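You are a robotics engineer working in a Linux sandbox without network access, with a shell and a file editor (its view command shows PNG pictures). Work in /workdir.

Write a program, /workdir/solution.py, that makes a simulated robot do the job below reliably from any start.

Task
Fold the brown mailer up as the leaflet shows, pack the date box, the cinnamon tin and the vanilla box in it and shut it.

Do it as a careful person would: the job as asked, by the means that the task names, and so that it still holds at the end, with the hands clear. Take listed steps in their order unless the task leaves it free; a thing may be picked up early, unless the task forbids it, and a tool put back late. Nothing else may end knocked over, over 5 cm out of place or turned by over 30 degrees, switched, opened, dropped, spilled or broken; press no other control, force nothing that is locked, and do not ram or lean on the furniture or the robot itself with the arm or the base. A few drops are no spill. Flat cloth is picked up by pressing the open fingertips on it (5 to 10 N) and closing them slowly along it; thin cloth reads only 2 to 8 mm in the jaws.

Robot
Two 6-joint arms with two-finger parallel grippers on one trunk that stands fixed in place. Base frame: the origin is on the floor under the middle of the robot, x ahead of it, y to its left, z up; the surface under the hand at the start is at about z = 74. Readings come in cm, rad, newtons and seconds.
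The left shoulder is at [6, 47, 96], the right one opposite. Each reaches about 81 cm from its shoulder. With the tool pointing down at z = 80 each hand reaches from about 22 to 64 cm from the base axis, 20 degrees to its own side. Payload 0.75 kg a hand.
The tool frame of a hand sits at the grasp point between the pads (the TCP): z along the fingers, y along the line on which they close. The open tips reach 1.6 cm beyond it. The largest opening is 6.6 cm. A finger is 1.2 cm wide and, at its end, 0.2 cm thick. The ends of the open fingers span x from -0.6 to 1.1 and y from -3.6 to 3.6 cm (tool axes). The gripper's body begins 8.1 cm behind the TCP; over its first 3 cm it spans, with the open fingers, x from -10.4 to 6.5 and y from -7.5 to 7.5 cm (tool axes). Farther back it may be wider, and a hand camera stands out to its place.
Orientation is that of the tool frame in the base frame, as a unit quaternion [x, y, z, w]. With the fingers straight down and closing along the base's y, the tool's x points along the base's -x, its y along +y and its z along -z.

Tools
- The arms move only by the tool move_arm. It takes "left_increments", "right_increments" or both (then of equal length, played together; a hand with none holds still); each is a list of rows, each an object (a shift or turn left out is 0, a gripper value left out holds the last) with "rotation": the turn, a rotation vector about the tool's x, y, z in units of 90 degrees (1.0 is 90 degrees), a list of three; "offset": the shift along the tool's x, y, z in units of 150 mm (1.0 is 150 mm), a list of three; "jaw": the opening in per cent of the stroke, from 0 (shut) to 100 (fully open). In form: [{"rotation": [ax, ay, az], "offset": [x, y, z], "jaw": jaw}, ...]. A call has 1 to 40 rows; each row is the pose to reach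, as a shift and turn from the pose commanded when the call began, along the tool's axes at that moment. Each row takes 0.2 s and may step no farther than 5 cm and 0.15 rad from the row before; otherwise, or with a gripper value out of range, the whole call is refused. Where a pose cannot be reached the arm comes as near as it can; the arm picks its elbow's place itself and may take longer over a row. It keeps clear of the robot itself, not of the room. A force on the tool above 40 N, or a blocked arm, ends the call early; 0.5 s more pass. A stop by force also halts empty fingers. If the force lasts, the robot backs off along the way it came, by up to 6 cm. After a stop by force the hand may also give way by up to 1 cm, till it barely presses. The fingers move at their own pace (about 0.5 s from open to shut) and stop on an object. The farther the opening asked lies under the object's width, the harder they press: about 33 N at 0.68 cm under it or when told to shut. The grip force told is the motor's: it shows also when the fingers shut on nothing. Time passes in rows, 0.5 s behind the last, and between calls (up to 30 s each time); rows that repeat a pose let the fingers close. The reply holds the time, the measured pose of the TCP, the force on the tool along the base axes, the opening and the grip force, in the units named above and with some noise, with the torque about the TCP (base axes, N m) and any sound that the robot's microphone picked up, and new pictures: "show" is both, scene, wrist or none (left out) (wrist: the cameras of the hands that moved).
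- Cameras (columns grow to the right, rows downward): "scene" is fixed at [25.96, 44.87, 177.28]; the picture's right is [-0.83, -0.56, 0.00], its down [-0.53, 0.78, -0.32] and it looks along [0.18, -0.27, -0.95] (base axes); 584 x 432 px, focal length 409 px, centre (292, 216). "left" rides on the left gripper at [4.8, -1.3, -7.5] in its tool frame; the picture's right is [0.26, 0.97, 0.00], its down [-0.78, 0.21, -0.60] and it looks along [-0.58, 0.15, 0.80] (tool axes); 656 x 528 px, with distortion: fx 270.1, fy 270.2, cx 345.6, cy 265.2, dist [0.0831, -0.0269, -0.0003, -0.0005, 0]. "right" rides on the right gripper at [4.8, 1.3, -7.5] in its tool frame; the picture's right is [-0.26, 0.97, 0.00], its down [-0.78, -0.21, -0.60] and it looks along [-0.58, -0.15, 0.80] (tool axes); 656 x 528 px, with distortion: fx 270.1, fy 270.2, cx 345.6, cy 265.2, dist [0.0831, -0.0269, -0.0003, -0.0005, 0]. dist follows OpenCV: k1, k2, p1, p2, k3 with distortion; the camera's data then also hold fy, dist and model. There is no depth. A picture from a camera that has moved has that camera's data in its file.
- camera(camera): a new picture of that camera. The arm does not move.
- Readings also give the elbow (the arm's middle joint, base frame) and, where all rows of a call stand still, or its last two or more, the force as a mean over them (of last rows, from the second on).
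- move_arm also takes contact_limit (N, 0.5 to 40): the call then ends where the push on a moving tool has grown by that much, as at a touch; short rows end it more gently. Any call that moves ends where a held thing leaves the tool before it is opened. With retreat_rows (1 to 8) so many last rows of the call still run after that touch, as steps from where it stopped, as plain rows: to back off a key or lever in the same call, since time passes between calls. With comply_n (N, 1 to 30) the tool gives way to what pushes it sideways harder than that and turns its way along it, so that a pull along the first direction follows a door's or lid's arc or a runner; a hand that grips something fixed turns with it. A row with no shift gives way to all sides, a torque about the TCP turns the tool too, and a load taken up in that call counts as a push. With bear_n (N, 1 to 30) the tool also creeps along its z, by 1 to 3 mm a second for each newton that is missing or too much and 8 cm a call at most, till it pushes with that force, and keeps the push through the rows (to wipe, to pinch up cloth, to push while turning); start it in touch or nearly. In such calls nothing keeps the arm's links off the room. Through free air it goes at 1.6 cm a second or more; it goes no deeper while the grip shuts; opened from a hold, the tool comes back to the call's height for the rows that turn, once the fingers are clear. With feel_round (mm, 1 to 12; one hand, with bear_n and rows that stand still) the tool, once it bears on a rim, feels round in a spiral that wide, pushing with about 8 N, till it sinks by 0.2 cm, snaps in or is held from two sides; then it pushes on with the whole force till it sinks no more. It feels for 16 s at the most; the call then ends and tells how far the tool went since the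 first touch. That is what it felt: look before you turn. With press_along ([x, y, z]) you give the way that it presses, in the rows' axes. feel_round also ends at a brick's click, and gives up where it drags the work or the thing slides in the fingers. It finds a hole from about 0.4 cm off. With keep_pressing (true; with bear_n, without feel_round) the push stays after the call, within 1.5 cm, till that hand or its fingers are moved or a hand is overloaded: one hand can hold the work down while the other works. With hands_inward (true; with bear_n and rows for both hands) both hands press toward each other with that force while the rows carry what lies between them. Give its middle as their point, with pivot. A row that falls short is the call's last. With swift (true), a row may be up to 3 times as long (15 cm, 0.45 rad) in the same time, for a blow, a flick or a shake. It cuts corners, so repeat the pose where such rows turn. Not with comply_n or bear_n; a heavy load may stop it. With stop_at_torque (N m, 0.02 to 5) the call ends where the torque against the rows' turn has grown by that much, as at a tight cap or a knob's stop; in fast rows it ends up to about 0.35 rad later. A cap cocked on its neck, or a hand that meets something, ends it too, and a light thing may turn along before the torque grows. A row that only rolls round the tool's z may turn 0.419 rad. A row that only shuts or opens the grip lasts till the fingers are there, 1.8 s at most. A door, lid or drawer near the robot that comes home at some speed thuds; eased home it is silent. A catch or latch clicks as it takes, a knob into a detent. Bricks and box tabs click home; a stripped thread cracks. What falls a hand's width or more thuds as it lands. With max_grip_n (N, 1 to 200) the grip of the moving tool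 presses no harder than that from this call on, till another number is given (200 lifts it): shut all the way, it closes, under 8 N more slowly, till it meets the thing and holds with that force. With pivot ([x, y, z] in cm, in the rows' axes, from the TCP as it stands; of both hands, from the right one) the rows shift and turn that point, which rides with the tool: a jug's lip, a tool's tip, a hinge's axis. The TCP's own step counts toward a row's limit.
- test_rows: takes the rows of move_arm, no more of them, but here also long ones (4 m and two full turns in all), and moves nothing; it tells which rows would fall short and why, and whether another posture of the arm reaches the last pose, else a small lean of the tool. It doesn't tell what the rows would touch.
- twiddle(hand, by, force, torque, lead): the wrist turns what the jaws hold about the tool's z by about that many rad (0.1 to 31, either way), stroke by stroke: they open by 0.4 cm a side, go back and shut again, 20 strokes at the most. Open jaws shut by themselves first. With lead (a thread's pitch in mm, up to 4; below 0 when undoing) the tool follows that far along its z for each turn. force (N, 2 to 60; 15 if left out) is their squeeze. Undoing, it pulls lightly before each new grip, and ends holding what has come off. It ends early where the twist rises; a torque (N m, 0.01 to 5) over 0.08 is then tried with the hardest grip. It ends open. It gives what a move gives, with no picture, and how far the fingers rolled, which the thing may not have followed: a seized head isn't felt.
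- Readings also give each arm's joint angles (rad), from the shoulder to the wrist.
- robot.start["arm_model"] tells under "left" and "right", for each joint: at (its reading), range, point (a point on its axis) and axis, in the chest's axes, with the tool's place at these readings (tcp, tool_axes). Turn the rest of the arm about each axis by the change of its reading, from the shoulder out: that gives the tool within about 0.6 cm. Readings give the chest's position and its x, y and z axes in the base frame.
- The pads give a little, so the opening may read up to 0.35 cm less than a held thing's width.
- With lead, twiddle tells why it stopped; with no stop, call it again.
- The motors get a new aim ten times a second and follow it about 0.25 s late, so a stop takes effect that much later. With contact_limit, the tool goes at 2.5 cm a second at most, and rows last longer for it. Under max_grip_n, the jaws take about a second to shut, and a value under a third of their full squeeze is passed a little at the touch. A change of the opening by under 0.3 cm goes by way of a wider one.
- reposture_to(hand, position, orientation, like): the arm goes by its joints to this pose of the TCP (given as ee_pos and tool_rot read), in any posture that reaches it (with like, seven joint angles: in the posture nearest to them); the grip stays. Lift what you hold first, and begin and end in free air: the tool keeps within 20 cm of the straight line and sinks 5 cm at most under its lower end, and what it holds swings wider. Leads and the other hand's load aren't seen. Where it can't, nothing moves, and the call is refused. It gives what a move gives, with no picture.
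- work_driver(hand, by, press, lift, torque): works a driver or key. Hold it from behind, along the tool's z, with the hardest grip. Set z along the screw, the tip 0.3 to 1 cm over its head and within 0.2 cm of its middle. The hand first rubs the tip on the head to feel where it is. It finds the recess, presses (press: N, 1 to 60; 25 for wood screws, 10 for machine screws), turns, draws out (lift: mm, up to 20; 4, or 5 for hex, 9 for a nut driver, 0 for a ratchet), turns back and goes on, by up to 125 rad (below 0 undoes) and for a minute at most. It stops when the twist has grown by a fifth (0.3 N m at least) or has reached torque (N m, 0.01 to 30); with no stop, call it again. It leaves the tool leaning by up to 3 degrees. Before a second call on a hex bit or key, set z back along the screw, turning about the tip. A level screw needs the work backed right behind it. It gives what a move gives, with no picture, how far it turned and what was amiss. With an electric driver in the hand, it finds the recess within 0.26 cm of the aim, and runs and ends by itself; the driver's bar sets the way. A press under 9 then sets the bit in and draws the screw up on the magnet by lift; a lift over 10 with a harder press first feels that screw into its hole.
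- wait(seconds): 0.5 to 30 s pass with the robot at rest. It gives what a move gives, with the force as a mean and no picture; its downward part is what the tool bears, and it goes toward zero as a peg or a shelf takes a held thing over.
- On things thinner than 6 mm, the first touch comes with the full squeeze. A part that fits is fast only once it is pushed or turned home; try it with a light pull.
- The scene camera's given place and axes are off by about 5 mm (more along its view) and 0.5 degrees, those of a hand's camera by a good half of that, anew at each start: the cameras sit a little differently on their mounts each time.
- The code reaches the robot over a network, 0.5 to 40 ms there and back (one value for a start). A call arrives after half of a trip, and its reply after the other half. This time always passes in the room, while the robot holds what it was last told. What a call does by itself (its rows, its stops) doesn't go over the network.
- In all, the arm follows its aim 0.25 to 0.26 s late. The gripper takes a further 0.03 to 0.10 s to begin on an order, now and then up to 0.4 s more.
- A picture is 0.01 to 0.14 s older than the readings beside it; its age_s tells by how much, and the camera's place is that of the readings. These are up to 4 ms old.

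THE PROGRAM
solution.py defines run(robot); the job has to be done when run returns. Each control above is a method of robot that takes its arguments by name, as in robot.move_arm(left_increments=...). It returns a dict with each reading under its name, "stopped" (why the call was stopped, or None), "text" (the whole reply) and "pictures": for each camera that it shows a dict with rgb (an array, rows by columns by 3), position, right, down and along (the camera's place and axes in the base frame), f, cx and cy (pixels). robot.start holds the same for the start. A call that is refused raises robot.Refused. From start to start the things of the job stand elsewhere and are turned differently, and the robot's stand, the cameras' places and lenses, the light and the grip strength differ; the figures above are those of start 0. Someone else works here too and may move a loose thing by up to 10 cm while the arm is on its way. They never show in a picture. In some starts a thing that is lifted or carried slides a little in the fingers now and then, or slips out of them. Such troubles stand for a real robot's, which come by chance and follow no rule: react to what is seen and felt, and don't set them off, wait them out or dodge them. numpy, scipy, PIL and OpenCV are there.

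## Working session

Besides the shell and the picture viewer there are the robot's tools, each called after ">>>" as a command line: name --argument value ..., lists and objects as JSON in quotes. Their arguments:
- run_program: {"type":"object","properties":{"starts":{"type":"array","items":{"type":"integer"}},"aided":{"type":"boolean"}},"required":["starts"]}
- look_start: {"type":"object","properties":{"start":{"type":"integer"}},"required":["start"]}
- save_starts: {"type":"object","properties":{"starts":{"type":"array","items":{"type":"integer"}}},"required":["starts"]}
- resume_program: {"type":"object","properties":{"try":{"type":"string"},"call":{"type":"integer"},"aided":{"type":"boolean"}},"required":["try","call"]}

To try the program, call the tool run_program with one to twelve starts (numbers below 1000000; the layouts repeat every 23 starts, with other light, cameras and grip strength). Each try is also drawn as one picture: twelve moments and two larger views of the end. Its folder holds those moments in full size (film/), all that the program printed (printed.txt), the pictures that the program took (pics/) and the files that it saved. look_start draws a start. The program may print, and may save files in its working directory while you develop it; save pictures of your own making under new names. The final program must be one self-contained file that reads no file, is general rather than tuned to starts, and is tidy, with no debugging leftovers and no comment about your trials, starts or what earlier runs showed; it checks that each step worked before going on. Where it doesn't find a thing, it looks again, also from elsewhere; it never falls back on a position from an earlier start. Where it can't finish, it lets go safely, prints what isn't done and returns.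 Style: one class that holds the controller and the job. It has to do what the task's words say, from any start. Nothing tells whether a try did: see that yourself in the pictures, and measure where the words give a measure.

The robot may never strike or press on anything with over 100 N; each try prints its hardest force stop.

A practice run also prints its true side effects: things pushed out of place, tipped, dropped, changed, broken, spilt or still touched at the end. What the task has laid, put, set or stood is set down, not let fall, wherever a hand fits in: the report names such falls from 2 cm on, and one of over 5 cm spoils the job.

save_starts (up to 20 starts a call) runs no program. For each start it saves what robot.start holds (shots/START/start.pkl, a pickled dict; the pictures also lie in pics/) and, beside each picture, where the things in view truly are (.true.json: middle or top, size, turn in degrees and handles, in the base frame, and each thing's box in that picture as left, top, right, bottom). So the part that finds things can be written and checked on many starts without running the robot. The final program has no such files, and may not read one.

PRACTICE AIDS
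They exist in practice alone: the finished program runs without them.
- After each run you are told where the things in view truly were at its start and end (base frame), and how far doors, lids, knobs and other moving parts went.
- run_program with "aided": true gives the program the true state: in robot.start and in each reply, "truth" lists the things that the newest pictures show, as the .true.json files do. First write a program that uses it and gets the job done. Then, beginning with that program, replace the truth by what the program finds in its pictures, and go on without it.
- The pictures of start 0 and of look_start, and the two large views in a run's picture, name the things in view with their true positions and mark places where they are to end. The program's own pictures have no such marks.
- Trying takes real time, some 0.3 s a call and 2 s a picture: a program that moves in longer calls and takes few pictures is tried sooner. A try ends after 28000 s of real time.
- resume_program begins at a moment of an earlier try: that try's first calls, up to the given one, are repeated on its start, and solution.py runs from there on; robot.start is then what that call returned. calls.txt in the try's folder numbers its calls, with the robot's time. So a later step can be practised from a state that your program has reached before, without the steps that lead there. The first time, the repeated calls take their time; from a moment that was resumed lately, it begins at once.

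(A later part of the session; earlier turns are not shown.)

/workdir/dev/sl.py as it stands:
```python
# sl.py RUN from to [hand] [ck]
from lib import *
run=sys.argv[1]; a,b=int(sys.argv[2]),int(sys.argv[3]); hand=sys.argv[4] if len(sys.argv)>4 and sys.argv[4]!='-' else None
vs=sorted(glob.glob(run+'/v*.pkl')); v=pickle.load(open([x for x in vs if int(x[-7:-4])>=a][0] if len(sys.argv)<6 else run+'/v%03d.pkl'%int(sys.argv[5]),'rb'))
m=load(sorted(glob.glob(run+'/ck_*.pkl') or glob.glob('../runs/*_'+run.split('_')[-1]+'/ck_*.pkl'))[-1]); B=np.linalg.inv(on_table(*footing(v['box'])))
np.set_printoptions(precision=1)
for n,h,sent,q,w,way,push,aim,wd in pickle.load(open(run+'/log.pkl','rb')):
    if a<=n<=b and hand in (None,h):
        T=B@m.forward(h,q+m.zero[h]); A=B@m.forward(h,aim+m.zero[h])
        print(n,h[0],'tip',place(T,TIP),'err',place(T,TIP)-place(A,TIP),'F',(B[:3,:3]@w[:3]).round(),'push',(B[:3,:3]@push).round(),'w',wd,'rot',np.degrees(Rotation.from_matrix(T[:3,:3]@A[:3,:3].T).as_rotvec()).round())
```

```bash
cd /workdir; sed -n 420,671p src/p7_job.py; cat src/p9_run.py
```

```text
        facings = [((inward - 10 * toward, 65, roll), (inward + 30 * toward, 65, roll)) for roll in (0, 180, 90, -90)]
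        steps = self.begin(hand, self.push_plans(wing, (14.3 * SIDE[side], 20.7), states, facings, 3.0), 0.5)
        self.follow(hand, steps, step=1.2, hold=1)
        self.robot.wait(seconds=12)
        self.follow(hand, pushing(steps[-2:3:-1], np.zeros(3)), step=1.5)
        self.withdraw(hand)
        self.park(hand)
        self.assume({wing: 90, "lid": 0})
        self.observe(wing)
        require(self.folds[wing] > 78, f"the {wing} is not folded in")
        if side == "right":
            self.let_go(side)
            self.observe()

    # ------------------------------------------------------------------------------------------ packing

    def overlook(self, spot, rolls):
        """Takes the right hand to where its camera looks down on a spot (x, y) of the table."""
        spot = np.array([*spot, TABLE])
        self.move("right", jaw=STROKE)
        self.approach("right", (self.stay_at(tool(spot, self.bearing("right", spot), tilt, roll) @ shift((0, 0, -24)))
                                for tilt, roll in itertools.product((10, 25, 40), rolls)))

    def seek(self, name):
        """Whether a good lies outside the mailer. If the scene camera does not show it, the right hand looks too."""
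        self.find_goods()
        for roll in (0, 90, -90):
            if name not in self.goods:
                with contextlib.suppress(RuntimeError):
                    self.overlook(self.board.mean(0), [roll])
                    self.spot_goods(self.look("right"))
        return name in self.goods

    def take(self, name):
        """Takes a good from where it lies, and lifts it."""
        spot, others = self.goods[name], self.arm_points("left", self.aim["left"], STROKE)
        plan = next(self.vetted("right", self.taking_plans(name), np.vstack(others), 0.1), None)
        require(plan, f"the {name} is out of reach")
        self.move("right", jaw=plan["steps"][0][1])
        self.travel("right", plan["chain"][0])
        seen = self.fit_good(name, spot, (0.6, 0.6, 0, 0, 0, 0.08))
        still = seen is not None and np.abs(place(seen - spot, good_points(name))).max() < 1.5
        require(still, f"the {name} has been moved")
        self.note("right", f"take {name} seen {(np.linalg.inv(spot) @ seen)[:2, 3]}")
        high, low, taking = (seen @ np.linalg.inv(spot) @ frame for frame in plan["path"])
        self.move("right", low)
        self.move("right", taking, step=0.8, hold=1)
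        self.move("right", jaw=0, hold=4)
        self.load = {"name": name, "in hand": plan["in hand"], "from": plan["chain"][0], "back": taking}
        self.note("right", "gripped")
        require(abs(self.reply["right_width"] - GOODS[name][1] + 0.1) < 0.4, f"the {name} is not in the hand")
        self.move("right", low, high, step=1.8, hold=1)

    def put_back(self):
        """Sets the good that the right hand holds down where it was taken."""
        if self.reply["right_width"] > 1:
            position = self.here("right")[:3, 3]
            way = position - self.load["back"][:3, 3]
            if way[2] > 1 or np.linalg.norm(way[:2]) > 2:
                self.move("right", shift(max(TABLE + 13 - position[2], 0) * UP) @ self.aimed("right"), step=1.5)
                self.travel("right", self.load["from"])
            self.move("right", shift(0.2 * UP) @ self.load["back"], step=1.2, hold=1)
            self.move("right", jaw=STROKE, hold=2)
        self.load = None

    def set_down(self, name):
        """Sets the good that the right hand holds down in the mailer, and looks whether it lies there."""
        plan = next(self.vetted("right", self.setting_plans(name, self.load["in hand"]), margin=0.1), None)
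        require(plan, f"the {name} cannot be set down")
        self.travel("right", plan["chain"][0])
        self.move("right", plan["path"][1], step=1.8, hold=1)
        seen = self.fit_good(name, self.here("right") @ self.load["in hand"], (0.6, 0.1, 0.2, 0, 0.08, 0.02))
        require(seen is not None and self.reply["right_width"] > 1, f"the {name} has left the hand")
        slid = (np.linalg.inv(self.here("right") @ self.load["in hand"]) @ seen)[0, 3]
        self.note("right", f"slid {slid:.2f}")
        if abs(slid) > (0.3 if lies_across(name) else 2.0):
            self.load["in hand"] = self.load["in hand"] @ shift((slid, 0, 0))
            plans = ({**other, "from": plan["chain"][0]} for other in self.setting_plans(name, self.load["in hand"]))
            plan = next(self.vetted("right", plans, margin=-0.2), None)
            require(plan, f"the {name} has slid too far")
        _, over, low, setting = plan["path"]
        self.move("right", over, low, step=1.2, hold=1)
        self.move("right", setting, step=0.4, hold=1)
        self.note("right", "down")
        spot = self.here("right") @ self.load["in hand"]
        require(spot[2, 3] < (setting @ self.load["in hand"])[2, 3] + 1.2, f"the {name} does not go in")
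        self.move("right", jaw=plan["steps"][-1][1], hold=2)
        self.load = None
        self.move("right", low, over, step=1.5, hold=1)
        self.check_packed(name, spot)
        self.move("right", plan["path"][0])

    def pack(self, name):
        """Packs a good. One that is found nowhere else may have got into the mailer on an earlier attempt."""
        self.bring_to(PACKING)
        if name not in self.packed:
            if self.seek(name):
                self.take(name)
                self.set_down(name)
            else:
                self.overlook(place(self.box, (0, -3, 0))[:2], (180, 0, 90, -90))
                self.check_packed(name, self.berths(name)[0])
        self.park("right")
        self.observe()

    def check_packed(self, name, spot):
        """Looks from above whether a good lies in the mailer, about at this spot."""
        level = shift((CARD + sum(GOODS[other][2] for other in self.packed)) * UP) @ on_table(*footing(spot))
        seen = self.fit_good(name, level, (1, 1, 0, 0, 0, 0.15))
        inside = seen is not None and over_panel("floor", (np.linalg.inv(self.box) @ seen)[:2, 3], -2)
        require(inside, f"the {name} is not to be seen in the mailer")
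        self.note("right", f"packed at {footing(np.linalg.inv(self.box) @ seen)}")
        self.packed.append(name)

    # ------------------------------------------------------------------------------------------ the lid

    def crease_flap(self):
        """Bends the tuck flap over, so far that it springs back half of the way and stays springy."""
        states = [{"flap": angle, "lid": 0.1 * angle} for angle in np.linspace(self.folds["flap"], 86, 11)[1:]]
        steps = self.pinch("left", "flap", self.pinch_plans("flap", [(-6.4, 29.8)], (-35, -25, -15), states, 4.0), 0.2)
        self.follow("left", steps, step=1.2, hold=1)
        self.robot.wait(seconds=10)
        self.follow("left", steps[-2:4:-1], step=1.5)
        self.let_go("left", 3)
        self.assume({"flap": 48, "lid": 0})
        self.observe_lid()
        require(self.folds["flap"] > 30, "the tuck flap is not creased")

    def tuck_flap(self):
        """The right hand guides the flap in behind the front wall while the left one pushes the lid down.
        Returns the left hand's further steps."""
        if self.folds["flap"] < 35 and self.folds["lid"] < 20:
            self.crease_flap()
        states = self.closing_states()
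        lid = self.begin("left", self.lid_plans(states[4:]), 0.3)
        self.follow("left", [lid[0], (*lid[1][:2], states[0])], step=0.8)
        flap = self.begin("right", self.tuck_plans(states[:14]), 0.1)
        self.follow("right", flap[:2], step=1.0, hold=1)
        self.follow("right", flap[2:6], step=0.8, hold=1)
        self.follow_all({"left": lid[2:11], "right": flap[6:]}, step=0.6, hold=1)
        self.note("left", "tucked")
        require(np.linalg.norm(self.felt("left")) < 16, "the tuck flap has met the front wall")
        self.withdraw("right")
        with self.imagining({}):
            self.observe_lid()
            require(self.folds["lid"] + self.folds["flap"] > 145, "the tuck flap has sprung out before the front wall")
        return lid[11:]

    def square_front(self):
        """Pushes the front wall, which the flap has pressed outward, upright again while the lid is held down."""
        with self.imagining({}), contextlib.suppress(RuntimeError):
            self.follow("right", self.begin("right", self.squaring_plans(), 0.3), step=0.8, hold=1)
        self.robot.wait(seconds=6)
        self.withdraw("right")

    def shut_lid(self):
        """Tucks the flap in, unless it is in, and presses the lid home."""
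        if self.folds["lid"] < 12:
            self.bring_to(PACKING, 4)
        if self.folds["lid"] > 68 and self.folds["flap"] > 85:
            steps = self.begin("left", self.lid_plans([{"lid": angle} for angle in (self.folds["lid"], 90)]), 0.3)
        else:
            steps = self.tuck_flap()
        self.follow("left", steps, step=0.6, hold=1)
        self.move("left", push=-10 * UP, hold=2)
        self.held["left"] = "lid"
        self.square_front()
        del self.held["left"]
        self.move("left")
        self.withdraw("left")
        for hand in HANDS:
            self.park(hand)
        self.observe_lid()
        require(self.folds["lid"] > 85, "the lid is not shut")

    # ------------------------------------------------------------------------------------------ the job

    def stages(self):
        """The parts of the job in their order, each with what it is to bring about."""
        return [("the blank found", self.calibrate), ("the back wall up", self.crease_back),
                *((f"the {side} wall locked", functools.partial(self.lock_side, side)) for side in HANDS),
                *((f"the {side} wing folded", functools.partial(self.fold_wing, side)) for side in HANDS[::-1]),
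                *((f"the {name} packed", functools.partial(self.pack, name)) for name in GOODS),
                ("the lid shut", self.shut_lid)]

    def release(self, keep_front=False):
        """Sets down what is carried and takes the hands aside; the right one may keep its hold on the front wall."""
        self.held = {hand: name for hand, name in self.held.items() if 0.08 < self.reply[f"{hand}_width"] < 1.5}
        if self.load:
            self.put_back()
        for hand in HANDS if "right" in self.held else HANDS[::-1]:
            if list(self.held) == [hand] and self.box[2, 2] < 0.995:
                states = self.settling(91 if self.held[hand] == "front" else self.folds["front"])
                with contextlib.suppress(RuntimeError):
                    self.follow(hand, self.holding_steps(hand, self.held[hand], states), step=1.5, hold=1)
            if not (keep_front and hand == "right" and self.held.get(hand) == "front"):
                self.held.pop(hand, None)
                width = self.reply[f"{hand}_width"]
                with contextlib.suppress(RuntimeError):
                    self.move(hand, jaw=np.clip(width + 1.5, 3, STROKE) if width > 0.08 else 0, hold=1)
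                    self.withdraw(hand)
                self.park(hand)

    def recover(self):
        """Gets ready for another attempt, and looks how things stand. Flat creases are hard to measure, so they count
        as unchanged unless they have clearly moved."""
        self.release(keep_front=True)
        if len(self.clutter):
            flat = {name: angle for name, angle in self.folds.items() if abs(angle) < 12}
            rolled = [side for side in HANDS if f"{side} top" in self.worked and side not in self.locked]
            for side in rolled:
                self.observe_side(side)
            known = [f"{side} {name}" for side in rolled for name in SIDE_PANELS if name != "wing"]
            unknown = [name for name in PANELS if name in self.worked and name not in known and not self.fixed(name)]
            self.observe(*unknown)
            self.assume({name: angle for name, angle in flat.items() if abs(self.folds[name]) < 20})
            if "flap" in self.worked:
                self.observe_lid()
            if not self.held:
                self.find_goods()

    @staticmethod
    def report(goal, trouble):
        print(f"Trouble in getting {goal}: {trouble}")

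    def achieve(self, goal, stage):
        """Works at a stage until it has come off, and tells whether it has. Whenever the same trouble comes back,
        the hands may brush the card a little more."""
        troubles = []
        while len(troubles) < ATTEMPTS:
            self.brushing = min(0.5 * (len(troubles) - len(set(troubles))), 2.0)
            try:
                if troubles:
                    self.recover()
                stage()
                return True
            except (RuntimeError, self.robot.Refused) as trouble:
                self.report(goal, trouble)
                troubles.append(str(trouble))
        return False

    def job(self):
        """Goes through the stages, and tells how far it has got."""
        stages = self.stages()
        while stages and self.achieve(*stages[0]):
            del stages[0]
        if stages:
            with contextlib.suppress(RuntimeError, self.robot.Refused):
                self.release()
            print("Not done:", ", ".join(goal for goal, _ in stages))
        else:
            print("The mailer is folded, packed and shut.")


def run(robot):
    MailerPacker(robot).job()
```

```bash
cd /workdir; cat src/p4_track.py
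```

```text
    # ------------------------------------------------------------------------------ following the folding

    @staticmethod
    def colours(view):
        """Hue (higher for card than for wood), warmth and brightness of a picture."""
        red, green, blue = np.moveaxis(view["log"], -1, 0)
        return 0.7 * (green - blue) - (red - green), red - blue, green

    def learn_tints(self, view):
        """Notes the colours of the flat blank and of the table around it."""
        points, normals = self.blank_edges()
        card, wood = (np.median([sample(image, project(view, place(self.box, points + out * normals)))
                                 for image in self.colours(view)], axis=1) for out in (-1.2, 1.5))
        self.tints = (*card, max(card[0] - wood[0], 0.04))

    def cues(self, view):
        """Two images of double size: how much each pixel is like card, and like an edge. Both are 0 on the arms."""
        (hue, warmth, light), (card_hue, card_warmth, card_light, contrast) = self.colours(view), self.tints
        grey = (warmth < card_warmth - 0.22) & (light < card_light) | (light < card_light - 1.5)
        free = 1 - cv2.dilate(grey.astype(np.float32), cv2.getStructuringElement(cv2.MORPH_ELLIPSE, (5, 5)))
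        card = np.minimum.reduce([1.2 + 2 * (hue - card_hue) / contrast, 3 - np.abs(warmth - card_warmth - 0.1) / 0.12,
                                  3 - (hue - card_hue) / 0.05])
        shade = np.log(cv2.GaussianBlur(view["rgb"].astype(np.float32).mean(2), (0, 0), 0.5) + 4)
        steepness = np.log(np.hypot(*np.gradient(shade)) + 0.015)
        edge = cv2.GaussianBlur(steepness, (0, 0), 0.8) - cv2.GaussianBlur(steepness, (0, 0), 3.0)
        return [cv2.resize(image * free, None, fx=2, fy=2) for image in (np.clip(card, -1, 1), edge)]

    @staticmethod
    def drawing(view, box, folds):
        """The mailer in a picture of double size, with 1 on its faces and 2 on its edges, and where that part lies."""
        frames = panel_frames(folds)
        shapes = [place(box @ frames[name], corners) for name, corners in PANEL_CORNERS.items()]
        shapes.sort(key=lambda shape: shape[:, 2].min() + shape[:, 2].max())
        pixels = 2 * project(view, np.vstack(shapes)) + 0.5
        size = 2 * np.array(view["rgb"].shape[1::-1])
        low, high = np.clip(pixels.min(0) - 3, 0, size - 1).astype(int), np.clip(pixels.max(0) + 4, 1, size).astype(int)
        canvas = np.zeros((high - low)[::-1], np.uint8)
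        for outline in np.split(np.int32(16 * (pixels - low) + 0.5), np.cumsum([len(shape) for shape in shapes])[:-1]):
            cv2.fillConvexPoly(canvas, outline, 1, shift=4)
            cv2.polylines(canvas, [outline], True, 2, 2, shift=4)
        return canvas, np.s_[low[1]:high[1], low[0]:high[0]]

    def likeness(self, view, cues, box, folds):
        """How well a state of the mailer explains a picture."""
        canvas, part = self.drawing(view, box, folds)
        return 0.25 * cues[0][part][canvas > 0].sum() + cues[1][part][canvas == 2].sum()

    def fit_mailer(self, view, creases=(), tilts=(0, 0)):
        """The mailer's state as a view has it. The named creases may stand at any angle, and a loose back wall may
        have given a little. A mailer that no hand holds may have been moved; one that is held may be tilted about
        u and v by some such degrees."""
        cues = self.cues(view)
        loose = [] if self.lies_flat("back") or self.fixed("back") else ["back"]
        names = [name for name in PANELS if name in creases or name in loose]
        start = self.box if tilts[0] else on_table(*footing(self.box))
        if not self.held:
            changes = itertools.product(range(-12, 13, 3), range(-12, 13, 3), np.radians(range(-24, 25, 12)))
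            start = max((on_table(*footing(start) + change) for change in changes),
                        key=lambda box: self.likeness(view, (cues[0], cues[1] / 4), box, self.folds))
        usual = np.array([0, 0, 0, 0, 0] + [self.folds[name] for name in names])
        spread = np.array([1, 1, 4, *tilts] + [6 if name in creases else 2 for name in names])

        def state(values):
            tilt = nudge(np.r_[0, 0, 0, np.radians(values[3:5]), 0])
            box = shift((*values[:2], 0)) @ start @ turn(UP, values[2]) @ tilt
            box = shift((TABLE - place(box, PANEL_CORNERS["floor"] * (1, 1, 0))[:, 2].min()) * UP) @ box
            return box, {**self.folds, **dict(zip(names, values[5:]))}

        def corners(values):
            box, frames = state(values)[0], panel_frames(state(values)[1])
            return project(view, np.vstack([place(box @ frames[name], PANEL_CORNERS[name]) for name in PANELS])).ravel()

        def best_of(trials, blur):
            blurred = cues[0], edges[blur]
            return max(trials, key=lambda trial: self.likeness(view, blurred, *state(trial))
                       - 12 * np.log1p(((trial - usual) / (spread + 1e-9)) ** 2).sum())

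        rounds = ((5, 6), (3, 3), (1.5, 1.5), (0.7, 0.7), (0.1, 0.3))
        edges = {blur: cv2.GaussianBlur(cues[1], (0, 0), blur) * (1 + blur / 3) for blur, _ in rounds}
        values, units = usual, np.diag(spread)[spread > 0]
        for blur, step in rounds:
            for name in creases if 0.5 < blur < 5 else ():
                chosen = np.arange(len(usual)) == 5 + names.index(name)
                angles = np.arange(*crease_range(name), 3.0)
                values = best_of([values, *(np.where(chosen, angle, values) for angle in angles)], blur)
            effects = np.array([corners(values + 0.01 * way) - corners(values) for way in units]) / 0.01
            evened = np.linalg.inv(effects @ effects.T + 8 * np.eye(len(units)))
            for mix in np.vstack([np.eye(len(units)), evened / np.diag(evened)[:, None]]):
                stride = min(step / np.abs(mix @ effects).max(), 1) * mix @ units
                values = best_of(values + np.outer((0, 1, -1, 2, -2), stride), blur)
        box, folds = state(values)
        canvas, part = self.drawing(view, box, folds)
        require((cues[0][part][canvas > 0] > 0).mean() > 0.3, "the mailer is not to be seen")
        return dict(folds, box=box)

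    def fixed(self, name):
        """Whether locked walls hold a crease."""
        if name in ("floor", "front", "back"):
            return name == "floor" or len(self.locked) == 2
        return name.split()[0] in self.locked and not name.endswith("wing")

    def observe(self, *creases, tilts=(0, 0)):
        """Looks how the mailer stands. A pinched panel is mostly hidden, but it lies between the pads."""
        self.worked.update(creases)
        self.assume(self.fit_mailer(self.look("scene"), creases, tilts))
        for hand, name in self.held.items():
            if not self.fixed(name):
                *closing, normal = self.panel(name)[:3, :3].T @ self.here(hand)[:3, 1]
                self.folds[name] -= np.degrees(np.arctan(np.dot(closing, PANELS[name][2]) / normal))

    def observe_side(self, side):
        """Looks whether a side that has been rolled stands in the mailer, or how far it has sprung open."""
        view = self.look("scene")
        cues, seen = self.cues(view), self.fit_mailer(view)
        sprung = itertools.product(range(39, 64, 3), range(0, 121, 6))
        standing = itertools.product((87, 90, 93), range(132, 187, 6))
        states = ({**seen, **dict(zip(side_creases(side), (outer, 0.45 * curl, 0.55 * curl)))}
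                  for outer, curl in (*sprung, *standing))
        self.assume(max(states, key=lambda state: self.likeness(view, cues, state["box"], state)))

    def observe_lid(self):
        """Looks how the lid and its flap stand. From behind, a lower lid looks much like a mailer that stands
        farther off, so each distance is tried in turn. The lid's print looks like edges, so in doubt the fit that
        sets out from the expected angles wins."""
        view = self.look("scene")
        cues, seen = self.cues(view), self.fit_mailer(view, ("lid", "flap"))

        def score(state):
            return self.likeness(view, cues, state["box"], state)

        def best_at(state, offset):
            state = dict(state, box=state["box"] @ shift((0, offset, 0)))
            for lid, flap in ((3, -3), (0, 4), (1, -1), (0, 1)):
                state = max((dict(state, lid=np.clip(state["lid"] + k * lid, -4, 92),
                                  flap=np.clip(state["flap"] + k * flap, 0, 115)) for k in range(-7, 8)), key=score)
            return state

        free, expected = (max((best_at(guess, offset) for offset in np.arange(-3, 3.1, 0.2)), key=score)
                          for guess in (seen, dict(seen, lid=self.folds["lid"], flap=self.folds["flap"])))
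        self.assume(expected if score(expected) > 0.96 * score(free) else free)

    # ---------------------------------------------------------------------------------------- the goods

    @staticmethod
    def patches(view, image, height, low=(15, -58), high=(67, 45), cell=0.15):
        """The outlines (x, y) of the patches where an image is positive, laid on a plane at this height."""
        x, y = np.meshgrid(*(np.arange(a, b, cell) for a, b in zip(low, high)))
        mask = np.uint8(sample(image, project(view, np.stack([x, y, np.full_like(x, height)], -1))) > 0)
        mask = cv2.morphologyEx(mask, cv2.MORPH_CLOSE, np.ones((3, 3)))
        mask = cv2.morphologyEx(mask, cv2.MORPH_OPEN, np.ones((2, 2)))
        return [np.float32(outline[:, 0] * cell + low) for outline in outlines_of(mask)]

    def whiteness(self, view):
        """An image that is positive where a view is white."""
        _, warmth, light = self.colours(view)
        return np.minimum(self.tints[1] - 0.15 - warmth, light - self.tints[2] + 0.15)

    @staticmethod
    def good_colour(view, name):
        """An image that is positive where a view has a good's colour: orange, red or purple."""
        red, green, blue = np.moveaxis(view["log"], -1, 0)
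        redness, yellowness, lit = red - green, green - blue, view["log"].max(2) - np.percentile(red, 95)
        return np.minimum.reduce({
            "date box": [redness - 0.28 - np.maximum(np.abs(redness - yellowness) - 0.15, 0), lit + 0.9],
            "cinnamon tin": [redness - 0.1 - 1.5 * np.abs(yellowness - 0.03), lit + 1.6],
            "vanilla box": [redness + 0.05, -yellowness - 0.1, lit + 2.0]}[name])

    def find_good(self, view, name, foot):
        """The pose of a good that stands at this height and is wholly in view, or None."""
        colour, (length, width, height) = self.good_colour(view, name), GOODS[name]
        for least in (0, 0.05, 0.1, 0.16, -0.04):
            for outline in sorted(self.patches(view, colour - least, foot + height / 2), key=cv2.contourArea)[:-9:-1]:
                middle, sides, angle = cv2.minAreaRect(outline)
                if (-0.8 < max(sides) - length < 2 and -0.6 < min(sides) - width < 2
                        and cv2.contourArea(cv2.convexHull(outline)) > 0.85 * np.prod(sides)):
                    heading = np.radians(angle + 90 * (sides[1] > sides[0]))
                    return shift((foot - TABLE) * UP) @ on_table(*middle, heading)
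        return None

    def fit_good(self, name, frame, spread):
        """Refines a good's pose, by about these shifts and turns, in a picture from the right hand.
        Returns it, or None if the good isn't there."""
        view = self.look("right")
        mask = np.uint8(self.good_colour(view, name) > 0.12)
        cue = np.where(view["rgb"].max(2) < 45, 0, -1).astype(np.float32)
        for outline in outlines_of(cv2.morphologyEx(mask, cv2.MORPH_OPEN, np.ones((3, 3)))):
            if cv2.contourArea(outline) > 150:
                cv2.fillConvexPoly(cue, cv2.convexHull(outline), 1)

        def covered(trial):
            outline = cv2.convexHull(np.int32(16 * project(view, place(trial, good_points(name)))))
            return cue[cv2.fillConvexPoly(np.zeros_like(mask), outline, 1, shift=4) > 0]

        ways = np.diag(spread)[np.array(spread) > 0]
        ways = [*ways, *(a + sign * b for a, b in itertools.combinations(ways, 2) for sign in (1, -1))]
        for step, way in itertools.product((1, 1, 0.5, 0.5, 0.25, 0.12), ways):
            frame = max((frame @ nudge(k * step * way) for k in (0, 1, -1)), key=lambda trial: covered(trial).sum())
        seen = covered(frame)
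        return frame if (seen > 0).sum() > max(3 * (seen < 0).sum(), 800) else None

    def find_goods(self):
        """Finds the white board and the goods that the scene camera shows."""
        view = self.look("scene")
        patches = self.patches(view, self.whiteness(view), TABLE + BOARD)
        require(patches, "the goods' board is not to be seen")
        self.board = cv2.boxPoints(cv2.minAreaRect(max(patches, key=cv2.contourArea)))
        self.goods = {}
        self.spot_goods(view)

    def spot_goods(self, view):
        """Notes the goods that a view shows on the board or beside it, and with that what the arms must keep off."""
        for name, foot in itertools.product(GOODS, (TABLE + BOARD, TABLE)):
            spot = None if name in self.packed or name in self.goods else self.find_good(view, name, foot)
            if spot is not None and not over_panel("floor", (np.linalg.inv(self.box) @ spot)[:2, 3]):
                if (cv2.pointPolygonTest(self.board, tuple(spot[:2, 3]), False) > 0) == (foot > TABLE):
                    self.goods[name] = spot
        rim = np.vstack([np.c_[self.board, np.zeros(4)], along_edges([*self.board, self.board[0]], 2)[0]])
        points = [np.linspace(rim, rim.mean(0), 6).reshape(-1, 3) + (TABLE + BOARD) * UP, rim + (TABLE + 0.15) * UP]
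        points += [place(spot, good_points(name)) for name, spot in self.goods.items()]
        self.clutter = np.vstack([balls(np.vstack(points)), self.fixtures])

    def find_fixtures(self, view):
        """Finds the white things that stand beyond the blank and to its left, such as a basket and the leaflet."""
        outlines = self.patches(view, self.whiteness(view), TABLE + BASKET, (44, 20), (76, 68), 0.3)
        rims = [outline[::7] for outline in outlines if cv2.arcLength(outline, True) > 25]
        self.fixtures = np.array([(*spot, TABLE + BASKET - depth, 2.0) for rim in rims for spot in rim
                                  for depth in (0, 3, 6)]).reshape(-1, 4)
```

```bash
cd /workdir; cat src/p1_arm.py; cat dev/harness.py; cat dev/build.py
```

```text
class MailerPacker:
    """The controller of the two arms, and the job."""

    def __init__(self, robot):
        self.robot = robot
        self.reply = robot.start
        self.shoulder = {hand: np.array([6.0, -47.0 * SIDE[hand], 96.0]) for hand in HANDS}
        # Calibration: what the joints' readings and the cameras' given poses are off by.
        self.zero = {hand: np.zeros(6) for hand in HANDS}
        self.mount = {camera: np.zeros(6) for camera in HANDS + ("scene",)}
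        # Control: the joint angles aimed at, the pose last commanded, the joints' last way, the push and the opening.
        self.aim = {hand: self.joints(hand) for hand in HANDS}
        self.sent = {hand: self.forward(hand, self.aim[hand]) for hand in HANDS}
        self.way = {hand: np.zeros(6) for hand in HANDS}
        self.push = {hand: np.zeros(3) for hand in HANDS}
        self.jaw = {hand: STROKE for hand in HANDS}
        # The mailer: its colours, its pose, its creases' angles, and how deep (cm) a hand may brush into it.
        self.tints = self.box = None
        self.folds = {name: 0.0 for name in PANELS}
        self.brushing = 0.0
        # The other things: the board's corners, the goods' poses, and balls that the arms keep off.
        self.board = None
        self.goods = {}
        self.fixtures = self.clutter = NOTHING
        # Progress: creases that have been bent, panels and good in the hands, stations reached, and what is finished.
        self.worked = {EAR}
        self.held = {}
        self.load = None
        self.stands = {}
        self.locked = []
        self.packed = []

    # ------------------------------------------------------------------------------------- kinematics

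    def joints(self, hand):
        """The joint angles as they truly are."""
        return np.delete(self.reply[f"{hand}_joint angles"], 2) + self.zero[hand]

    def links(self, hand, q):
        """The tool's pose, and a point on each joint's axis with that axis."""
        sign, shoulder = SIDE[hand], self.shoulder[hand]
        base = about_z(sign * q[0])
        forearm = base @ about_y(q[1] + q[2])
        fork = forearm @ about_z(sign * q[3])
        flange = fork @ about_y(q[4]) @ about_z(sign * q[5])
        elbow = shoulder + base @ about_y(q[1]) @ UPPER_ARM
        wrist = elbow + FOREARM * forearm[:, 2]
        points = np.array([shoulder, shoulder, elbow, wrist, wrist, wrist])
        axes = np.array([sign * UP, base[:, 1], base[:, 1], sign * forearm[:, 2], fork[:, 1], sign * flange[:, 2]])
        return pose(flange, wrist + HAND_LENGTH * flange[:, 2]), points, axes

    def forward(self, hand, q):
        return self.links(hand, q)[0]

    def postures(self, hand, target):
        """The two sets of joint angles that give a pose, one for each way of bending the wrist."""
        sign, upper = SIDE[hand], np.linalg.norm(UPPER_ARM)
        crank = np.arctan2(UPPER_ARM[0], UPPER_ARM[2])
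        x, y, z = wrist = target[:3, 3] - HAND_LENGTH * target[:3, 2] - self.shoulder[hand]
        bend = np.arccos(np.clip((wrist @ wrist - upper ** 2 - FOREARM ** 2) / (2 * upper * FOREARM), -1, 1))
        lean = np.arctan2(np.hypot(x, y), z) - np.arctan2(FOREARM * np.sin(bend), upper + FOREARM * np.cos(bend))
        swing = np.arctan2(y, x)
        rest = (about_z(swing) @ about_y(lean + bend)).T @ target[:3, :3]
        return [np.array([sign * swing, lean - crank, bend + crank, sign * np.arctan2(k * rest[1, 2], k * rest[0, 2]),
                          k * np.arccos(np.clip(rest[2, 2], -1, 1)),
                          sign * np.arctan2(k * rest[2, 1], -k * rest[2, 0])]) for k in (1, -1)]

    def track(self, hand, q, waypoints, step=2.5, angle=0.1):
        """The joint angles along straight lines through the waypoints, starting from `q`."""
        chain, last = [q], self.forward(hand, q)
        for waypoint in waypoints:
            for target in between(last, waypoint, step, angle):
                changes = [(option - chain[-1] + np.pi) % (2 * np.pi) - np.pi for option in self.postures(hand, target)]
                chain.append(chain[-1] + min(changes, key=lambda change: np.abs(change).sum()))
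            last = waypoint
        return np.array(chain)

    @staticmethod
    def leeway(chain):
        """How far (rad) a track stays from the joints' limits and from a sudden swing of the wrist."""
        swing = np.abs(np.diff(chain, axis=0)).max(initial=0)
        return min((chain - LOW).min(), (HIGH - chain).min(), 0.7 - swing)

    def here(self, hand):
        """The tool's true pose."""
        return self.forward(hand, self.joints(hand))

    def reading(self, hand):
        """The tool's pose as the robot has it."""
        return self.forward(hand, self.joints(hand) - self.zero[hand])

    def aimed(self, hand):
        """The pose that the tool is meant to have."""
        return self.forward(hand, self.aim[hand])

    # ----------------------------------------------------------------------------------------- motion

    def order(self, hand, q, push):
        """The pose to command so that the soft joints come to `q` and the tool pushes with `push` (N)."""
        frame, points, axes = self.links(hand, q)
        torques = np.cross(axes, place(frame, TIP) - points) @ push / 100
        levers = np.cross(axes, place(frame, (0, 0, -12)) - points) @ -UP
        lag = SAG_PER_LEVER * levers - (FRICTION + FRICTION_PER_LEVER * np.abs(levers)) * self.way[hand]
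        return self.forward(hand, q - self.zero[hand] - lag + torques / STIFFNESS)

    def steer(self, hand, q, moving=True):
        """Notes the way that each joint has been moving, which its friction works against."""
        self.way[hand] = np.clip(self.way[hand] + moving * (q - self.aim[hand]) / 0.002, -1, 1)
        self.aim[hand] = q

    def leg(self, hand, last, waypoint, force, jaw, step):
        """The poses and openings to command on a straight way; the push and the opening change evenly."""
        chain, orders = self.track(hand, self.aim[hand], [waypoint], step), [last]
        for q, part in zip(chain[1:], np.linspace(self.push[hand], force, len(chain))[1:]):
            self.steer(hand, q)
            orders += between(orders[-1], self.order(hand, q, part), max(1.5 * step, 1.5), 0.14)
        openings = np.linspace(self.jaw[hand], jaw, len(orders))
        self.push[hand], self.jaw[hand] = np.array(force, float), float(jaw)
        return list(zip(orders, openings))[1:]

    def drive(self, ways, step=2.5, hold=0):
        """Takes one hand, or both in step, through waypoints, each with a push and an opening. Rows are `step` long,
        and the last one is repeated `hold` times."""
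        for hand, way in ways.items():
            chain = self.track(hand, self.aim[hand], [goal[0] for goal in way], step)
            require((chain > LOW - 0.05).all() and (chain < HIGH + 0.04).all(), f"the {hand} hand cannot reach")
        orders = {hand: [(self.sent[hand], self.jaw[hand])] for hand in ways}
        for stage in zip(*ways.values()):
            legs = {hand: self.leg(hand, orders[hand][-1][0], *goal, step) for hand, goal in zip(ways, stage)}
            count = max(map(len, legs.values()))
            for hand, leg in legs.items():
                orders[hand] += [leg[k * len(leg) // count] for k in range(count)]
        self.play({hand: rows[1:] + rows[-1:] * hold for hand, rows in orders.items()})

    def move(self, hand, *waypoints, push=(0, 0, 0), jaw=None, **options):
        """Takes a hand through waypoints; without any, it only changes its push or its opening."""
        jaw = self.jaw[hand] if jaw is None else jaw
        self.drive({hand: [(frame, push, jaw) for frame in waypoints or [self.aimed(hand)]]}, **options)

    def play(self, orders):
        """Sends poses and openings as rows. A stop because card has left fingers that only push it does not count."""
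        while any(orders.values()):
            rows = {hand: self.rows(self.sent[hand], part[:40]) for hand, part in orders.items()}
            count = min(map(len, rows.values()))
            increments = {f"{hand}_increments": part[:count] for hand, part in rows.items()}
            self.reply = self.robot.move_arm(**increments)
            stop = self.reply["stopped"] or ""
            slip = re.match(r"stopped in row (\d+) \((\w+) hand\): the held thing left", stop)
            if slip and list(orders) == [slip[2]] and slip[2] not in self.held and not self.load:
                pusher, holder, rest = slip[2], OTHER[slip[2]], orders[slip[2]][int(slip[1]) - 1:]
                wanted, self.sent = self.sent[holder], {hand: self.reading(hand) for hand in HANDS}
                self.play({holder: [(frame, self.jaw[holder]) for frame in between(self.sent[holder], wanted)]})
                orders = {pusher: [(frame, rest[0][1]) for frame in between(self.sent[pusher], rest[0][0])] + rest[1:]}
            elif stop or "out of reach" in self.reply["text"]:
                self.resume(HANDS if stop else orders)
                require(not stop, stop)
                return
            else:
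                self.sent.update({hand: part[count - 1][0] for hand, part in orders.items()})
                orders = {hand: part[count:] for hand, part in orders.items()}

    @staticmethod
    def rows(start, orders):
        """The rows of one call, which ends before its turn comes near half a circle."""
        rows = []
        for frame, opening in orders:
            row = np.linalg.inv(start) @ frame
            spin = Rotation.from_matrix(row[:3, :3]).as_rotvec() / (np.pi / 2)
            rows.append({"offset": (row[:3, 3] / 15).tolist(), "rotation": spin.tolist(),
                         "jaw": float(np.clip(100 * opening / STROKE, 0, 100))})
            if np.linalg.norm(spin) > 1.6:
                break
        return rows

    def resume(self, hands):
        """After a stop the robot takes the poses that it reads as its commands."""
        for hand in hands:
            self.aim[hand], self.sent[hand], self.push[hand] = self.joints(hand), self.reading(hand), np.zeros(3)

    def swing(self, hand, goal):
        """Goes to these joint angles by turning all joints evenly."""
        for q in np.linspace(self.aim[hand], goal, int(np.abs(goal - self.aim[hand]).max() / 1.0) + 2)[1:]:
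            before = self.aim[hand], self.way[hand]
            self.steer(hand, q)
            target = self.order(hand, q, np.zeros(3))
            try:
                self.reply = self.robot.reposture_to(
                    hand=hand, position=target[:3, 3].tolist(), like=np.insert(q, 2, 0).tolist(),
                    orientation=Rotation.from_matrix(target[:3, :3]).as_quat().tolist())
            except self.robot.Refused:
                self.aim[hand], self.way[hand] = before
                raise
            self.sent[hand] = target
            if self.reply["stopped"]:
                self.resume(HANDS)
                raise RuntimeError(f"the {hand} arm was stopped on its way")



# ======== development harness (not part of the final program) ========
import sys, pickle, base64, zlib, time, traceback
np.set_printoptions(precision=1, suppress=True, linewidth=200)
def short(n): return n.replace('brown mailer ','').replace('right ','R').replace('left ','L').replace(' wall','').replace('wall ','').replace('lid wing','wing').replace('tuck ','').replace(' ','')
def yaw_of(T): return np.degrees(np.arctan2(T[1,0],T[0,0]))
def where(B): return '(%.1f %.1f %.0f)'%(*B[:2,3],yaw_of(B))
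LOG=[]
NAMES={'front wall':'front','back wall':'back','lid':'lid','tuck flap':'flap',**{f'{d} {a}':f'{d} {b}' for d in HANDS for a,b in (('front ear','front ear'),('back ear','back ear'),('outer wall','outer'),('wall top','top'),('inner wall','inner'),('lid wing','wing'))}}
MID={'floor':(0,0),'front':(0,-9.78),'back':(0,9.82),'lid':(0,19.45),'flap':(0,28.8),**{f'{d} {a}':(SIDE[d]*u,v) for d in HANDS for a,u,v in (('outer',14,0),('top',17.98,0),('inner',21.91,0),('front ear',12.76,-9.68),('back ear',12.76,9.68),('wing',11.9,19.48))}}
def log(*a):
    with open('log.txt','a') as f: print(*a,file=f)
class Spy:
    def __init__(s,robot,n=0): s.r=robot; s.n=n; s.start=robot.start; s.Refused=robot.Refused; s.truth={}; s.new={}; s.sounds=[]
    def __getattr__(s,name):
        if name.startswith('__'): raise AttributeError(name)
        def f(**kw):
            r=getattr(s.r,name)(**kw); s.n+=1
            if r.get('truth'): s.new={t['name']:t for t in r['truth']}; s.truth.update(s.new)
            if r.get('stopped'): log('   [%d] STOPPED'%s.n,r['stopped'])
            for l in r['text'].split('\n'):
                if 'sound' in l.lower() or 'heard' in l or 'click' in l or 'thud' in l or 'out of reach' in l: log('   [%d]'%s.n,l[:150])
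            return r
        return f
class Dev(MailerPacker):
    def play(s,orders):
        r=MailerPacker.play(s,orders)
        if not r:
            for h in orders: LOG.append((s.robot.n,h,s.sent[h],s.joints(h)-s.zero[h],np.r_[s.reply[h+'_wrist_force'],s.reply[h+'_wrist_torque']],s.way[h].copy(),s.push[h].copy(),s.aim[h]-s.zero[h],s.reply[h+'_width']))
        return r
    def note(s,h,tag,tip=TIP): s.rep(h,tag,tip)
    def true_state(s):
        T={('floor' if n=='brown mailer' else NAMES.get(n[13:])):t for n,t in s.robot.new.items() if n.startswith('brown mailer')}; T.pop(None,None)
        if len(T)<3: return None
        folds=dict(s.folds,**{n:t['now'] for n,t in T.items() if 'now' in t}); F=panel_frames(folds)
        def known(n): return n in ('floor',None) or (n in T and known(PANELS[n][0]))
        ns=[n for n in T]; W=np.array([1 if known(n) else 0.15 for n in ns])[:,None]
        P=np.array([place(F[n],(*MID[n],0.15)) for n in ns]); Q=np.array([T[n]['centre'] for n in ns])+(0,0,0.04)
        B0=np.linalg.inv(s.fix)@s.box if hasattr(s,'fix') else s.box
        x=least_squares(lambda x:np.r_[(W*(place(B0@nudge(x),P)-Q)).ravel(),0.01*x[:3],0.1*x[3:]],np.zeros(6)).x
        return B0@nudge(x),folds
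    def look(s,camera):
        v=MailerPacker.look(s,camera); s._tag=sys._getframe(2).f_code.co_name
        if s.box is not None: s.keep(v,s._tag)
        return v
    def fit_mailer(s,view,creases=(),tilts=(0,0)):
        s._ask=(creases,tilts); s.keep(view,s._tag); s._ask=None; B0,F0=s.box,dict(s.folds)
        st=MailerPacker.fit_mailer(s,view,creases,tilts); D=np.linalg.inv(B0)@st['box']
        def off(D): return '%s %s'%(D[:3,3].round(1)+0,np.degrees(Rotation.from_matrix(D[:3,:3]).as_rotvec()).round()+0)
        o='   [%d] %s %s moved %s '%(s.robot.n,s._tag,where(st['box']),off(D))+' '.join('%s=%.0f'%(short(n),st[n]) for n in PANELS if n in creases or abs(st[n]-F0[n])>4)
        with s.imagining(st):
            t=s.true_state()
            if t:
                if not hasattr(s,'fix'): s.fix=s.box@np.linalg.inv(t[0])
                D=np.linalg.inv(s.fix@t[0])@s.box; e=' '.join('%s %.0f not %.0f'%(short(n),t[1][n],st[n]) for n in PANELS if abs(t[1][n]-st[n])>4.5 and n not in s.locked)
                if e or np.abs(D[:2,3]).max()>0.25 or np.abs(D[:3,:3]-np.eye(3)).max()>0.03: o+='  ERR %s %s'%(off(D),e)
        log(o); return st
    def observe_side(s,side):
        MailerPacker.observe_side(s,side); log('   [%d] side scan'%s.robot.n,[round(s.folds[n]) for n in side_creases(side)],{k[13:]:t['now'] for k,t in s.robot.new.items() if side in k and 'wall' in k})
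    def observe_lid(s):
        MailerPacker.observe_lid(s); t=s.true_state(); T={n:s.robot.new.get('brown mailer '+k,{}).get('now') for n,k in (('lid','lid'),('flap','tuck flap'))}
        log('   [%d] lid scan %s lid=%.0f flap=%.0f'%(s.robot.n,where(s.box),s.folds['lid'],s.folds['flap']),T,(np.linalg.inv(s.fix@t[0])@s.box)[:2,3] if t else '')
    def ck(s,name):
        d={k:v for k,v in s.__dict__.items() if k not in ('robot','sightings','reply') and not k.startswith('_')}
        d['reply']={k:v for k,v in s.reply.items() if k not in ('pictures','arm_model','truth')}
        pickle.dump((s.robot.n,d),open('ck_%s.pkl'%name,'wb')); log('== ck',name,'call',s.robot.n,'t=%.0f'%s.reply['clock'])
    def keep(s,v,tag=''):
        pickle.dump(dict(view={k:x for k,x in v.items() if k!='log'},box=s.box,folds=dict(s.folds),truth=dict(s.robot.truth),new=list(s.robot.new),aim={h:s.joints(h) for h in HANDS},jaw=dict(s.jaw),tag=tag,ask=getattr(s,'_ask',None),held=dict(s.held),fix=getattr(s,'fix',None),zero=dict(s.zero),mount=dict(s.mount),locked=list(s.locked),tints=getattr(s,'tints',None),clutter=s.clutter,goods=dict(s.goods),packed=list(s.packed)),open('v%03d.pkl'%s.robot.n,'wb'))
    def rep(s,h,tag='',tip=TIP):
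        B=np.linalg.inv(s.box); a=place(B@s.here(h),tip); b=place(B@s.aimed(h),tip)
        log('   [%d]'%s.robot.n,tag,h[0],'tip',a,'err',a-b,'F',B[:3,:3]@np.array(s.reply[h+'_wrist_force']),'w',s.reply[h+'_width'])
def run(robot):
    if CK:
        n,d=pickle.loads(zlib.decompress(base64.b64decode(CK))); m=Dev.__new__(Dev); m.brushing=0.; m.__dict__.update(d); m.robot=Spy(robot,n)
    if CK and m.__dict__.pop('fresh',0): m.reply=m.robot.wait(seconds=0.5)
    if CK: pass
    else: m=Dev(Spy(robot))
    try: experiment(m)
    except SystemError as e: print(e)
    except Exception: print(''.join(traceback.format_exc().splitlines(True)[-7:]))
    pickle.dump(LOG,open('log.pkl','wb'))
def _report(s,goal,trouble):
    tb=traceback.extract_tb(trouble.__traceback__); w='>'.join(t.name for t in tb[1:] if t.name not in ('require','<lambda>','play','drive','move','follow','follow_all'))
    o='!! [%d] t=%.0f %s: %s (%s)'%(s.robot.n,s.reply['clock'],goal,str(trouble)[:90],w); log(o); print(o); s.ck('f%d'%s.robot.n); s._fails=getattr(s,'_fails',0)+1
    if s._fails>=MAXFAIL: raise SystemError('enough')
def _reached(s,k):
    s.done=k+1
    if k==0: s.observe()
    s.ck('s%d'%s.done)
    if s.done>=UPTO: raise SystemError('up to here')
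def _achieve(s,goal,stage):
    k=getattr(s,'done',0); ok=MailerPacker.achieve(s,goal,stage)
    if ok: _reached(s,k)
    return ok
Dev.achieve=_achieve; Dev.stages=lambda s:MailerPacker.stages(s)[getattr(s,'done',0):]
Dev.report=_report; MAXFAIL=5; UPTO=99
def _peek(s,tag='',cams=('scene',)):
    T={}; C={}
    for c in cams:
        s.look(c); T.update({NAMES.get(n[13:]):x['now'] for n,x in s.robot.new.items() if 'now' in x and n.startswith('brown mailer')})
        C.update({NAMES.get(n[13:],'floor'):x['centre'] for n,x in s.robot.new.items() if n.startswith('brown mailer') and 'centre' in x})
    B=np.linalg.inv(s.box)@s.fix
    o='   [%d] t=%.1f peek %s '%(s.robot.n,s.reply['clock'],tag)+' '.join('%s=%.0f'%(short(n),a) for n,a in T.items() if abs(a)>2 and not (s.fixed(n) and n not in('front','back')))
    log(o+' '+' '.join('%s%s'%(n,place(B,C[n])) for n in ('floor','lid','flap') if n in C))
Dev.peek=_peek
import sys,glob,pickle,base64,zlib,os
# usage: build.py experiment.py [checkpoint.pkl]   |   build.py final
os.chdir('/workdir')
src=''.join(open(f).read() for f in sorted(glob.glob('src/p[0-8]*.py')))
if sys.argv[1]=='final': out=''.join(l for l in src.splitlines(True) if 'self.note(' not in l)+open('src/p9_run.py').read()
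else:
    ck=''
    if len(sys.argv)>2:
        b=open(sys.argv[2],'rb').read(); ck=base64.b64encode(zlib.compress(b)).decode(); print('resume: try',os.path.dirname(sys.argv[2]),'call',pickle.loads(b)[0])
    out=src+open('dev/harness.py').read()+open(sys.argv[1]).read()+'\nCK=%r\n'%ck
compile(out,'solution.py','exec'); open('solution.py','w').write(out)
```

```bash
cd /workdir; grep -v "^==\|touch_down\| begin " runs/083_start119/log.txt | cut -c1-230 | sed -n '/\[24[0-9]\]/,$p' | head -50; ls runs/083_start119 | tr '\n' ' '; cd dev; OMP_NUM_THREADS=1 python3 sl.py ../runs/083_start119 255 280 right | cut -c1-200
```

```text
   [243] hold_front (35.0 17.8 63) moved [0. 0. 0.] [0. 0. 0.] 
   [246] hold_front (34.7 15.4 63) moved [0.2 0.5 0. ] [ 0.  0. -1.] 
   [254] fold_ear (34.6 15.3 63) moved [-0.2  0.1  0. ] [0. 0. 0.] back=85 Rbackear=90 Rwing=2
   [263] fold_ear (34.6 15.1 64) moved [-0.2 -0.1  0. ] [0. 0. 1.] back=84 Rfrontear=94 Rwing=3
   [265] raise_flap (34.8 15.1 64) moved [ 0.1 -0.4  0. ] [ 2. -1.  0.] 
   [277] raise_flap (34.3 13.8 64) moved [-1.3 -0.3  0. ] [0. 0. 0.] back=82 Router=35  ERR [-0.2  0.  -0.8] [2. 3. 0.] front 86 not 91
   [287] heard: click, click
   [288] rolled: clicks 2 l tip [ 9.8 -1.6  3.7] err [-0.2 -0.1  0.1] F [-1.  -4.6  1.6] w 0.85
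   [295] observe_side (34.1 13.7 64) moved [-0.1  0.1  0. ] [0. 0. 0.]   ERR [ 0.  -0.1 -0.3] [2. 0. 0.] Rfrontear 90 not 94
   [295] side scan [90, 81, 99] {'right inner wall': 99.2, 'right outer wall': 89.7, 'right wall top': 80.2}
   [297] hold_front (33.6 13.8 62) moved [-0.1  0.4  0. ] [ 0.  0. -2.]   ERR [-0.2  0.3 -0.2] [ 2.  0. -2.] back 85 not 90
   [298] fold_wing (33.6 13.9 62) moved [0.1 0.  0. ] [0. 0. 0.] Rwing=-21  ERR [-0.1  0.3 -0.3] [ 2.  0. -2.] back 85 not 90
   [310] fold_wing (33.5 14.0 63) moved [0.1 0.2 0. ] [0. 0. 1.] Rwing=76  ERR [-0.1  0.5 -0.4] [ 3.  1. -2.] 
!! [310] t=596 the right wing folded: the right wing is not folded in (fold_wing)
   [314] recover (33.7 13.9 64) moved [ 0.  -0.2  0. ] [0. 0. 1.] lid=-9 Lwing=4 Rwing=80  ERR [-0.1  0.3 -0.4] [3. 0. 0.] 
   [316] hold_front (33.5 14.1 62) moved [0.1 0.2 0. ] [ 0.  0. -2.]   ERR [-0.1  0.5 -0.4] [ 3.  0. -2.] 
   [317] fold_wing (33.5 14.1 62) moved [0. 0. 0.] [0. 0. 0.] Rwing=76  ERR [-0.1  0.5 -0.4] [ 3.  1. -2.] 
   [329] fold_wing (33.2 14.1 62) moved [-0.1  0.3  0. ] [0. 0. 0.] Rwing=72  ERR [-0.2  0.6 -0.5] [ 4.  1. -3.] 
!! [329] t=633 the right wing folded: the right wing is not folded in (fold_wing)
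   [333] recover (33.5 14.0 64) moved [ 0.  -0.3  0. ] [0. 0. 2.] lid=-11 Lwing=4 Rwing=81  ERR [-0.1  0.3 -0.5] [4. 0. 0.] 
   [335] hold_front (33.2 14.1 62) moved [0.  0.3 0. ] [ 0.  0. -2.]   ERR [-0.2  0.6 -0.5] [ 3.  1. -3.] 
   [336] fold_wing (33.2 14.1 62) moved [0. 0. 0.] [0. 0. 0.] Rwing=73  ERR [-0.2  0.6 -0.5] [ 3.  1. -3.] 
   [348] fold_wing (33.1 14.2 62) moved [0.  0.2 0. ] [0. 0. 0.] Rwing=70  ERR [-0.1  0.7 -0.4] [ 3.  0. -3.] back 84 not 90
!! [348] t=670 the right wing folded: the right wing is not folded in (fold_wing)
   [352] recover (33.4 14.1 64) moved [ 0.  -0.4  0. ] [0. 0. 2.] lid=-13 Lwing=3 Rwing=81  ERR [-0.1  0.3 -0.5] [ 4.  0. -1.] back 84 not 90
   [354] hold_front (33.1 14.2 62) moved [0.  0.4 0. ] [ 0.  0. -2.]   ERR [-0.1  0.7 -0.4] [ 4.  0. -3.] back 84 not 90
   [355] fold_wing (33.1 14.2 62) moved [0. 0. 0.] [0. 0. 0.] Rwing=70  ERR [-0.1  0.7 -0.4] [ 4.  0. -3.] back 84 not 90
   [367] fold_wing (33.0 14.3 62) moved [0.  0.2 0. ] [0. 0. 0.] Rwing=69  ERR [-0.1  0.9 -0.4] [ 4.  1. -3.] back 84 not 90
!! [367] t=708 the right wing folded: the right wing is not folded in (fold_wing)
   [371] recover (33.4 14.2 64) moved [ 0.1 -0.4  0. ] [0. 0. 3.] lid=-14 Lwing=3 Rwing=81  ERR [-0.1  0.5 -0.5] [4. 0. 0.] back 84 not 90
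   [373] hold_front (33.1 14.2 61) moved [-0.1  0.3  0. ] [ 0.  0. -3.]   ERR [-0.1  0.7 -0.4] [ 4.  1. -4.] back 84 not 90
   [374] fold_wing (33.1 14.3 61) moved [0. 0. 0.] [0. 0. 0.] Rwing=85  ERR [-0.1  0.7 -0.4] [ 4.  1. -4.] back 84 not 90
   [386] fold_wing (33.0 14.3 62) moved [0.  0.1 0. ] [0. 0. 1.] Rwing=68  ERR [-0.1  0.9 -0.4] [ 4.  1. -3.] back 84 not 90
!! [386] t=745 the right wing folded: the right wing is not folded in (fold_wing)
calls.txt ck_f310.pkl ck_f329.pkl ck_f348.pkl ck_f367.pkl ck_f386.pkl ck_s1.pkl ck_s2.pkl ck_s3.pkl ck_s4.pkl film.png log.pkl log.txt printed.txt solution.py v010.pkl v014.pkl v018.pkl v022.pkl v026.pkl v029.pkl v034.pkl v040.pkl v042.pkl v044.pkl v048.pkl v051.pkl v053.pkl v057.pkl v060.pkl v061.pkl v062.pkl v066.pkl v073.pkl v093.pkl v106.pkl v121.pkl v129.pkl v134.pkl v138.pkl v140.pkl v154.pkl v156.pkl v159.pkl v170.pkl v184.pkl v186.pkl v197.pkl v215.pkl v235.pkl v239.pkl v243.pkl v246.pkl v254.pkl v263.pkl v265.pkl v277.pkl v295.pkl v297.pkl v298.pkl v310.pkl v314.pkl v316.pkl v317.pkl v329.pkl v333.pkl v335.pkl v336.pkl v348.pkl v352.pkl v354.pkl v355.pkl v367.pkl v371.pkl v373.pkl v374.pkl v386.pkl 264 r tip [-4.1 -6.4  7.8] err [-0.1  0.3 -0.7] F [-1. -0. -3.] push [0. 0. 0.] w 0.21 rot [-0.  1.  0.]
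271 r tip [-5.5 -6.5  1.8] err [-1.5  0.2 -3.2] F [-1. -0.  4.] push [  0.   0. -15.] w 0.22 rot [ 0.  4. -0.]
```

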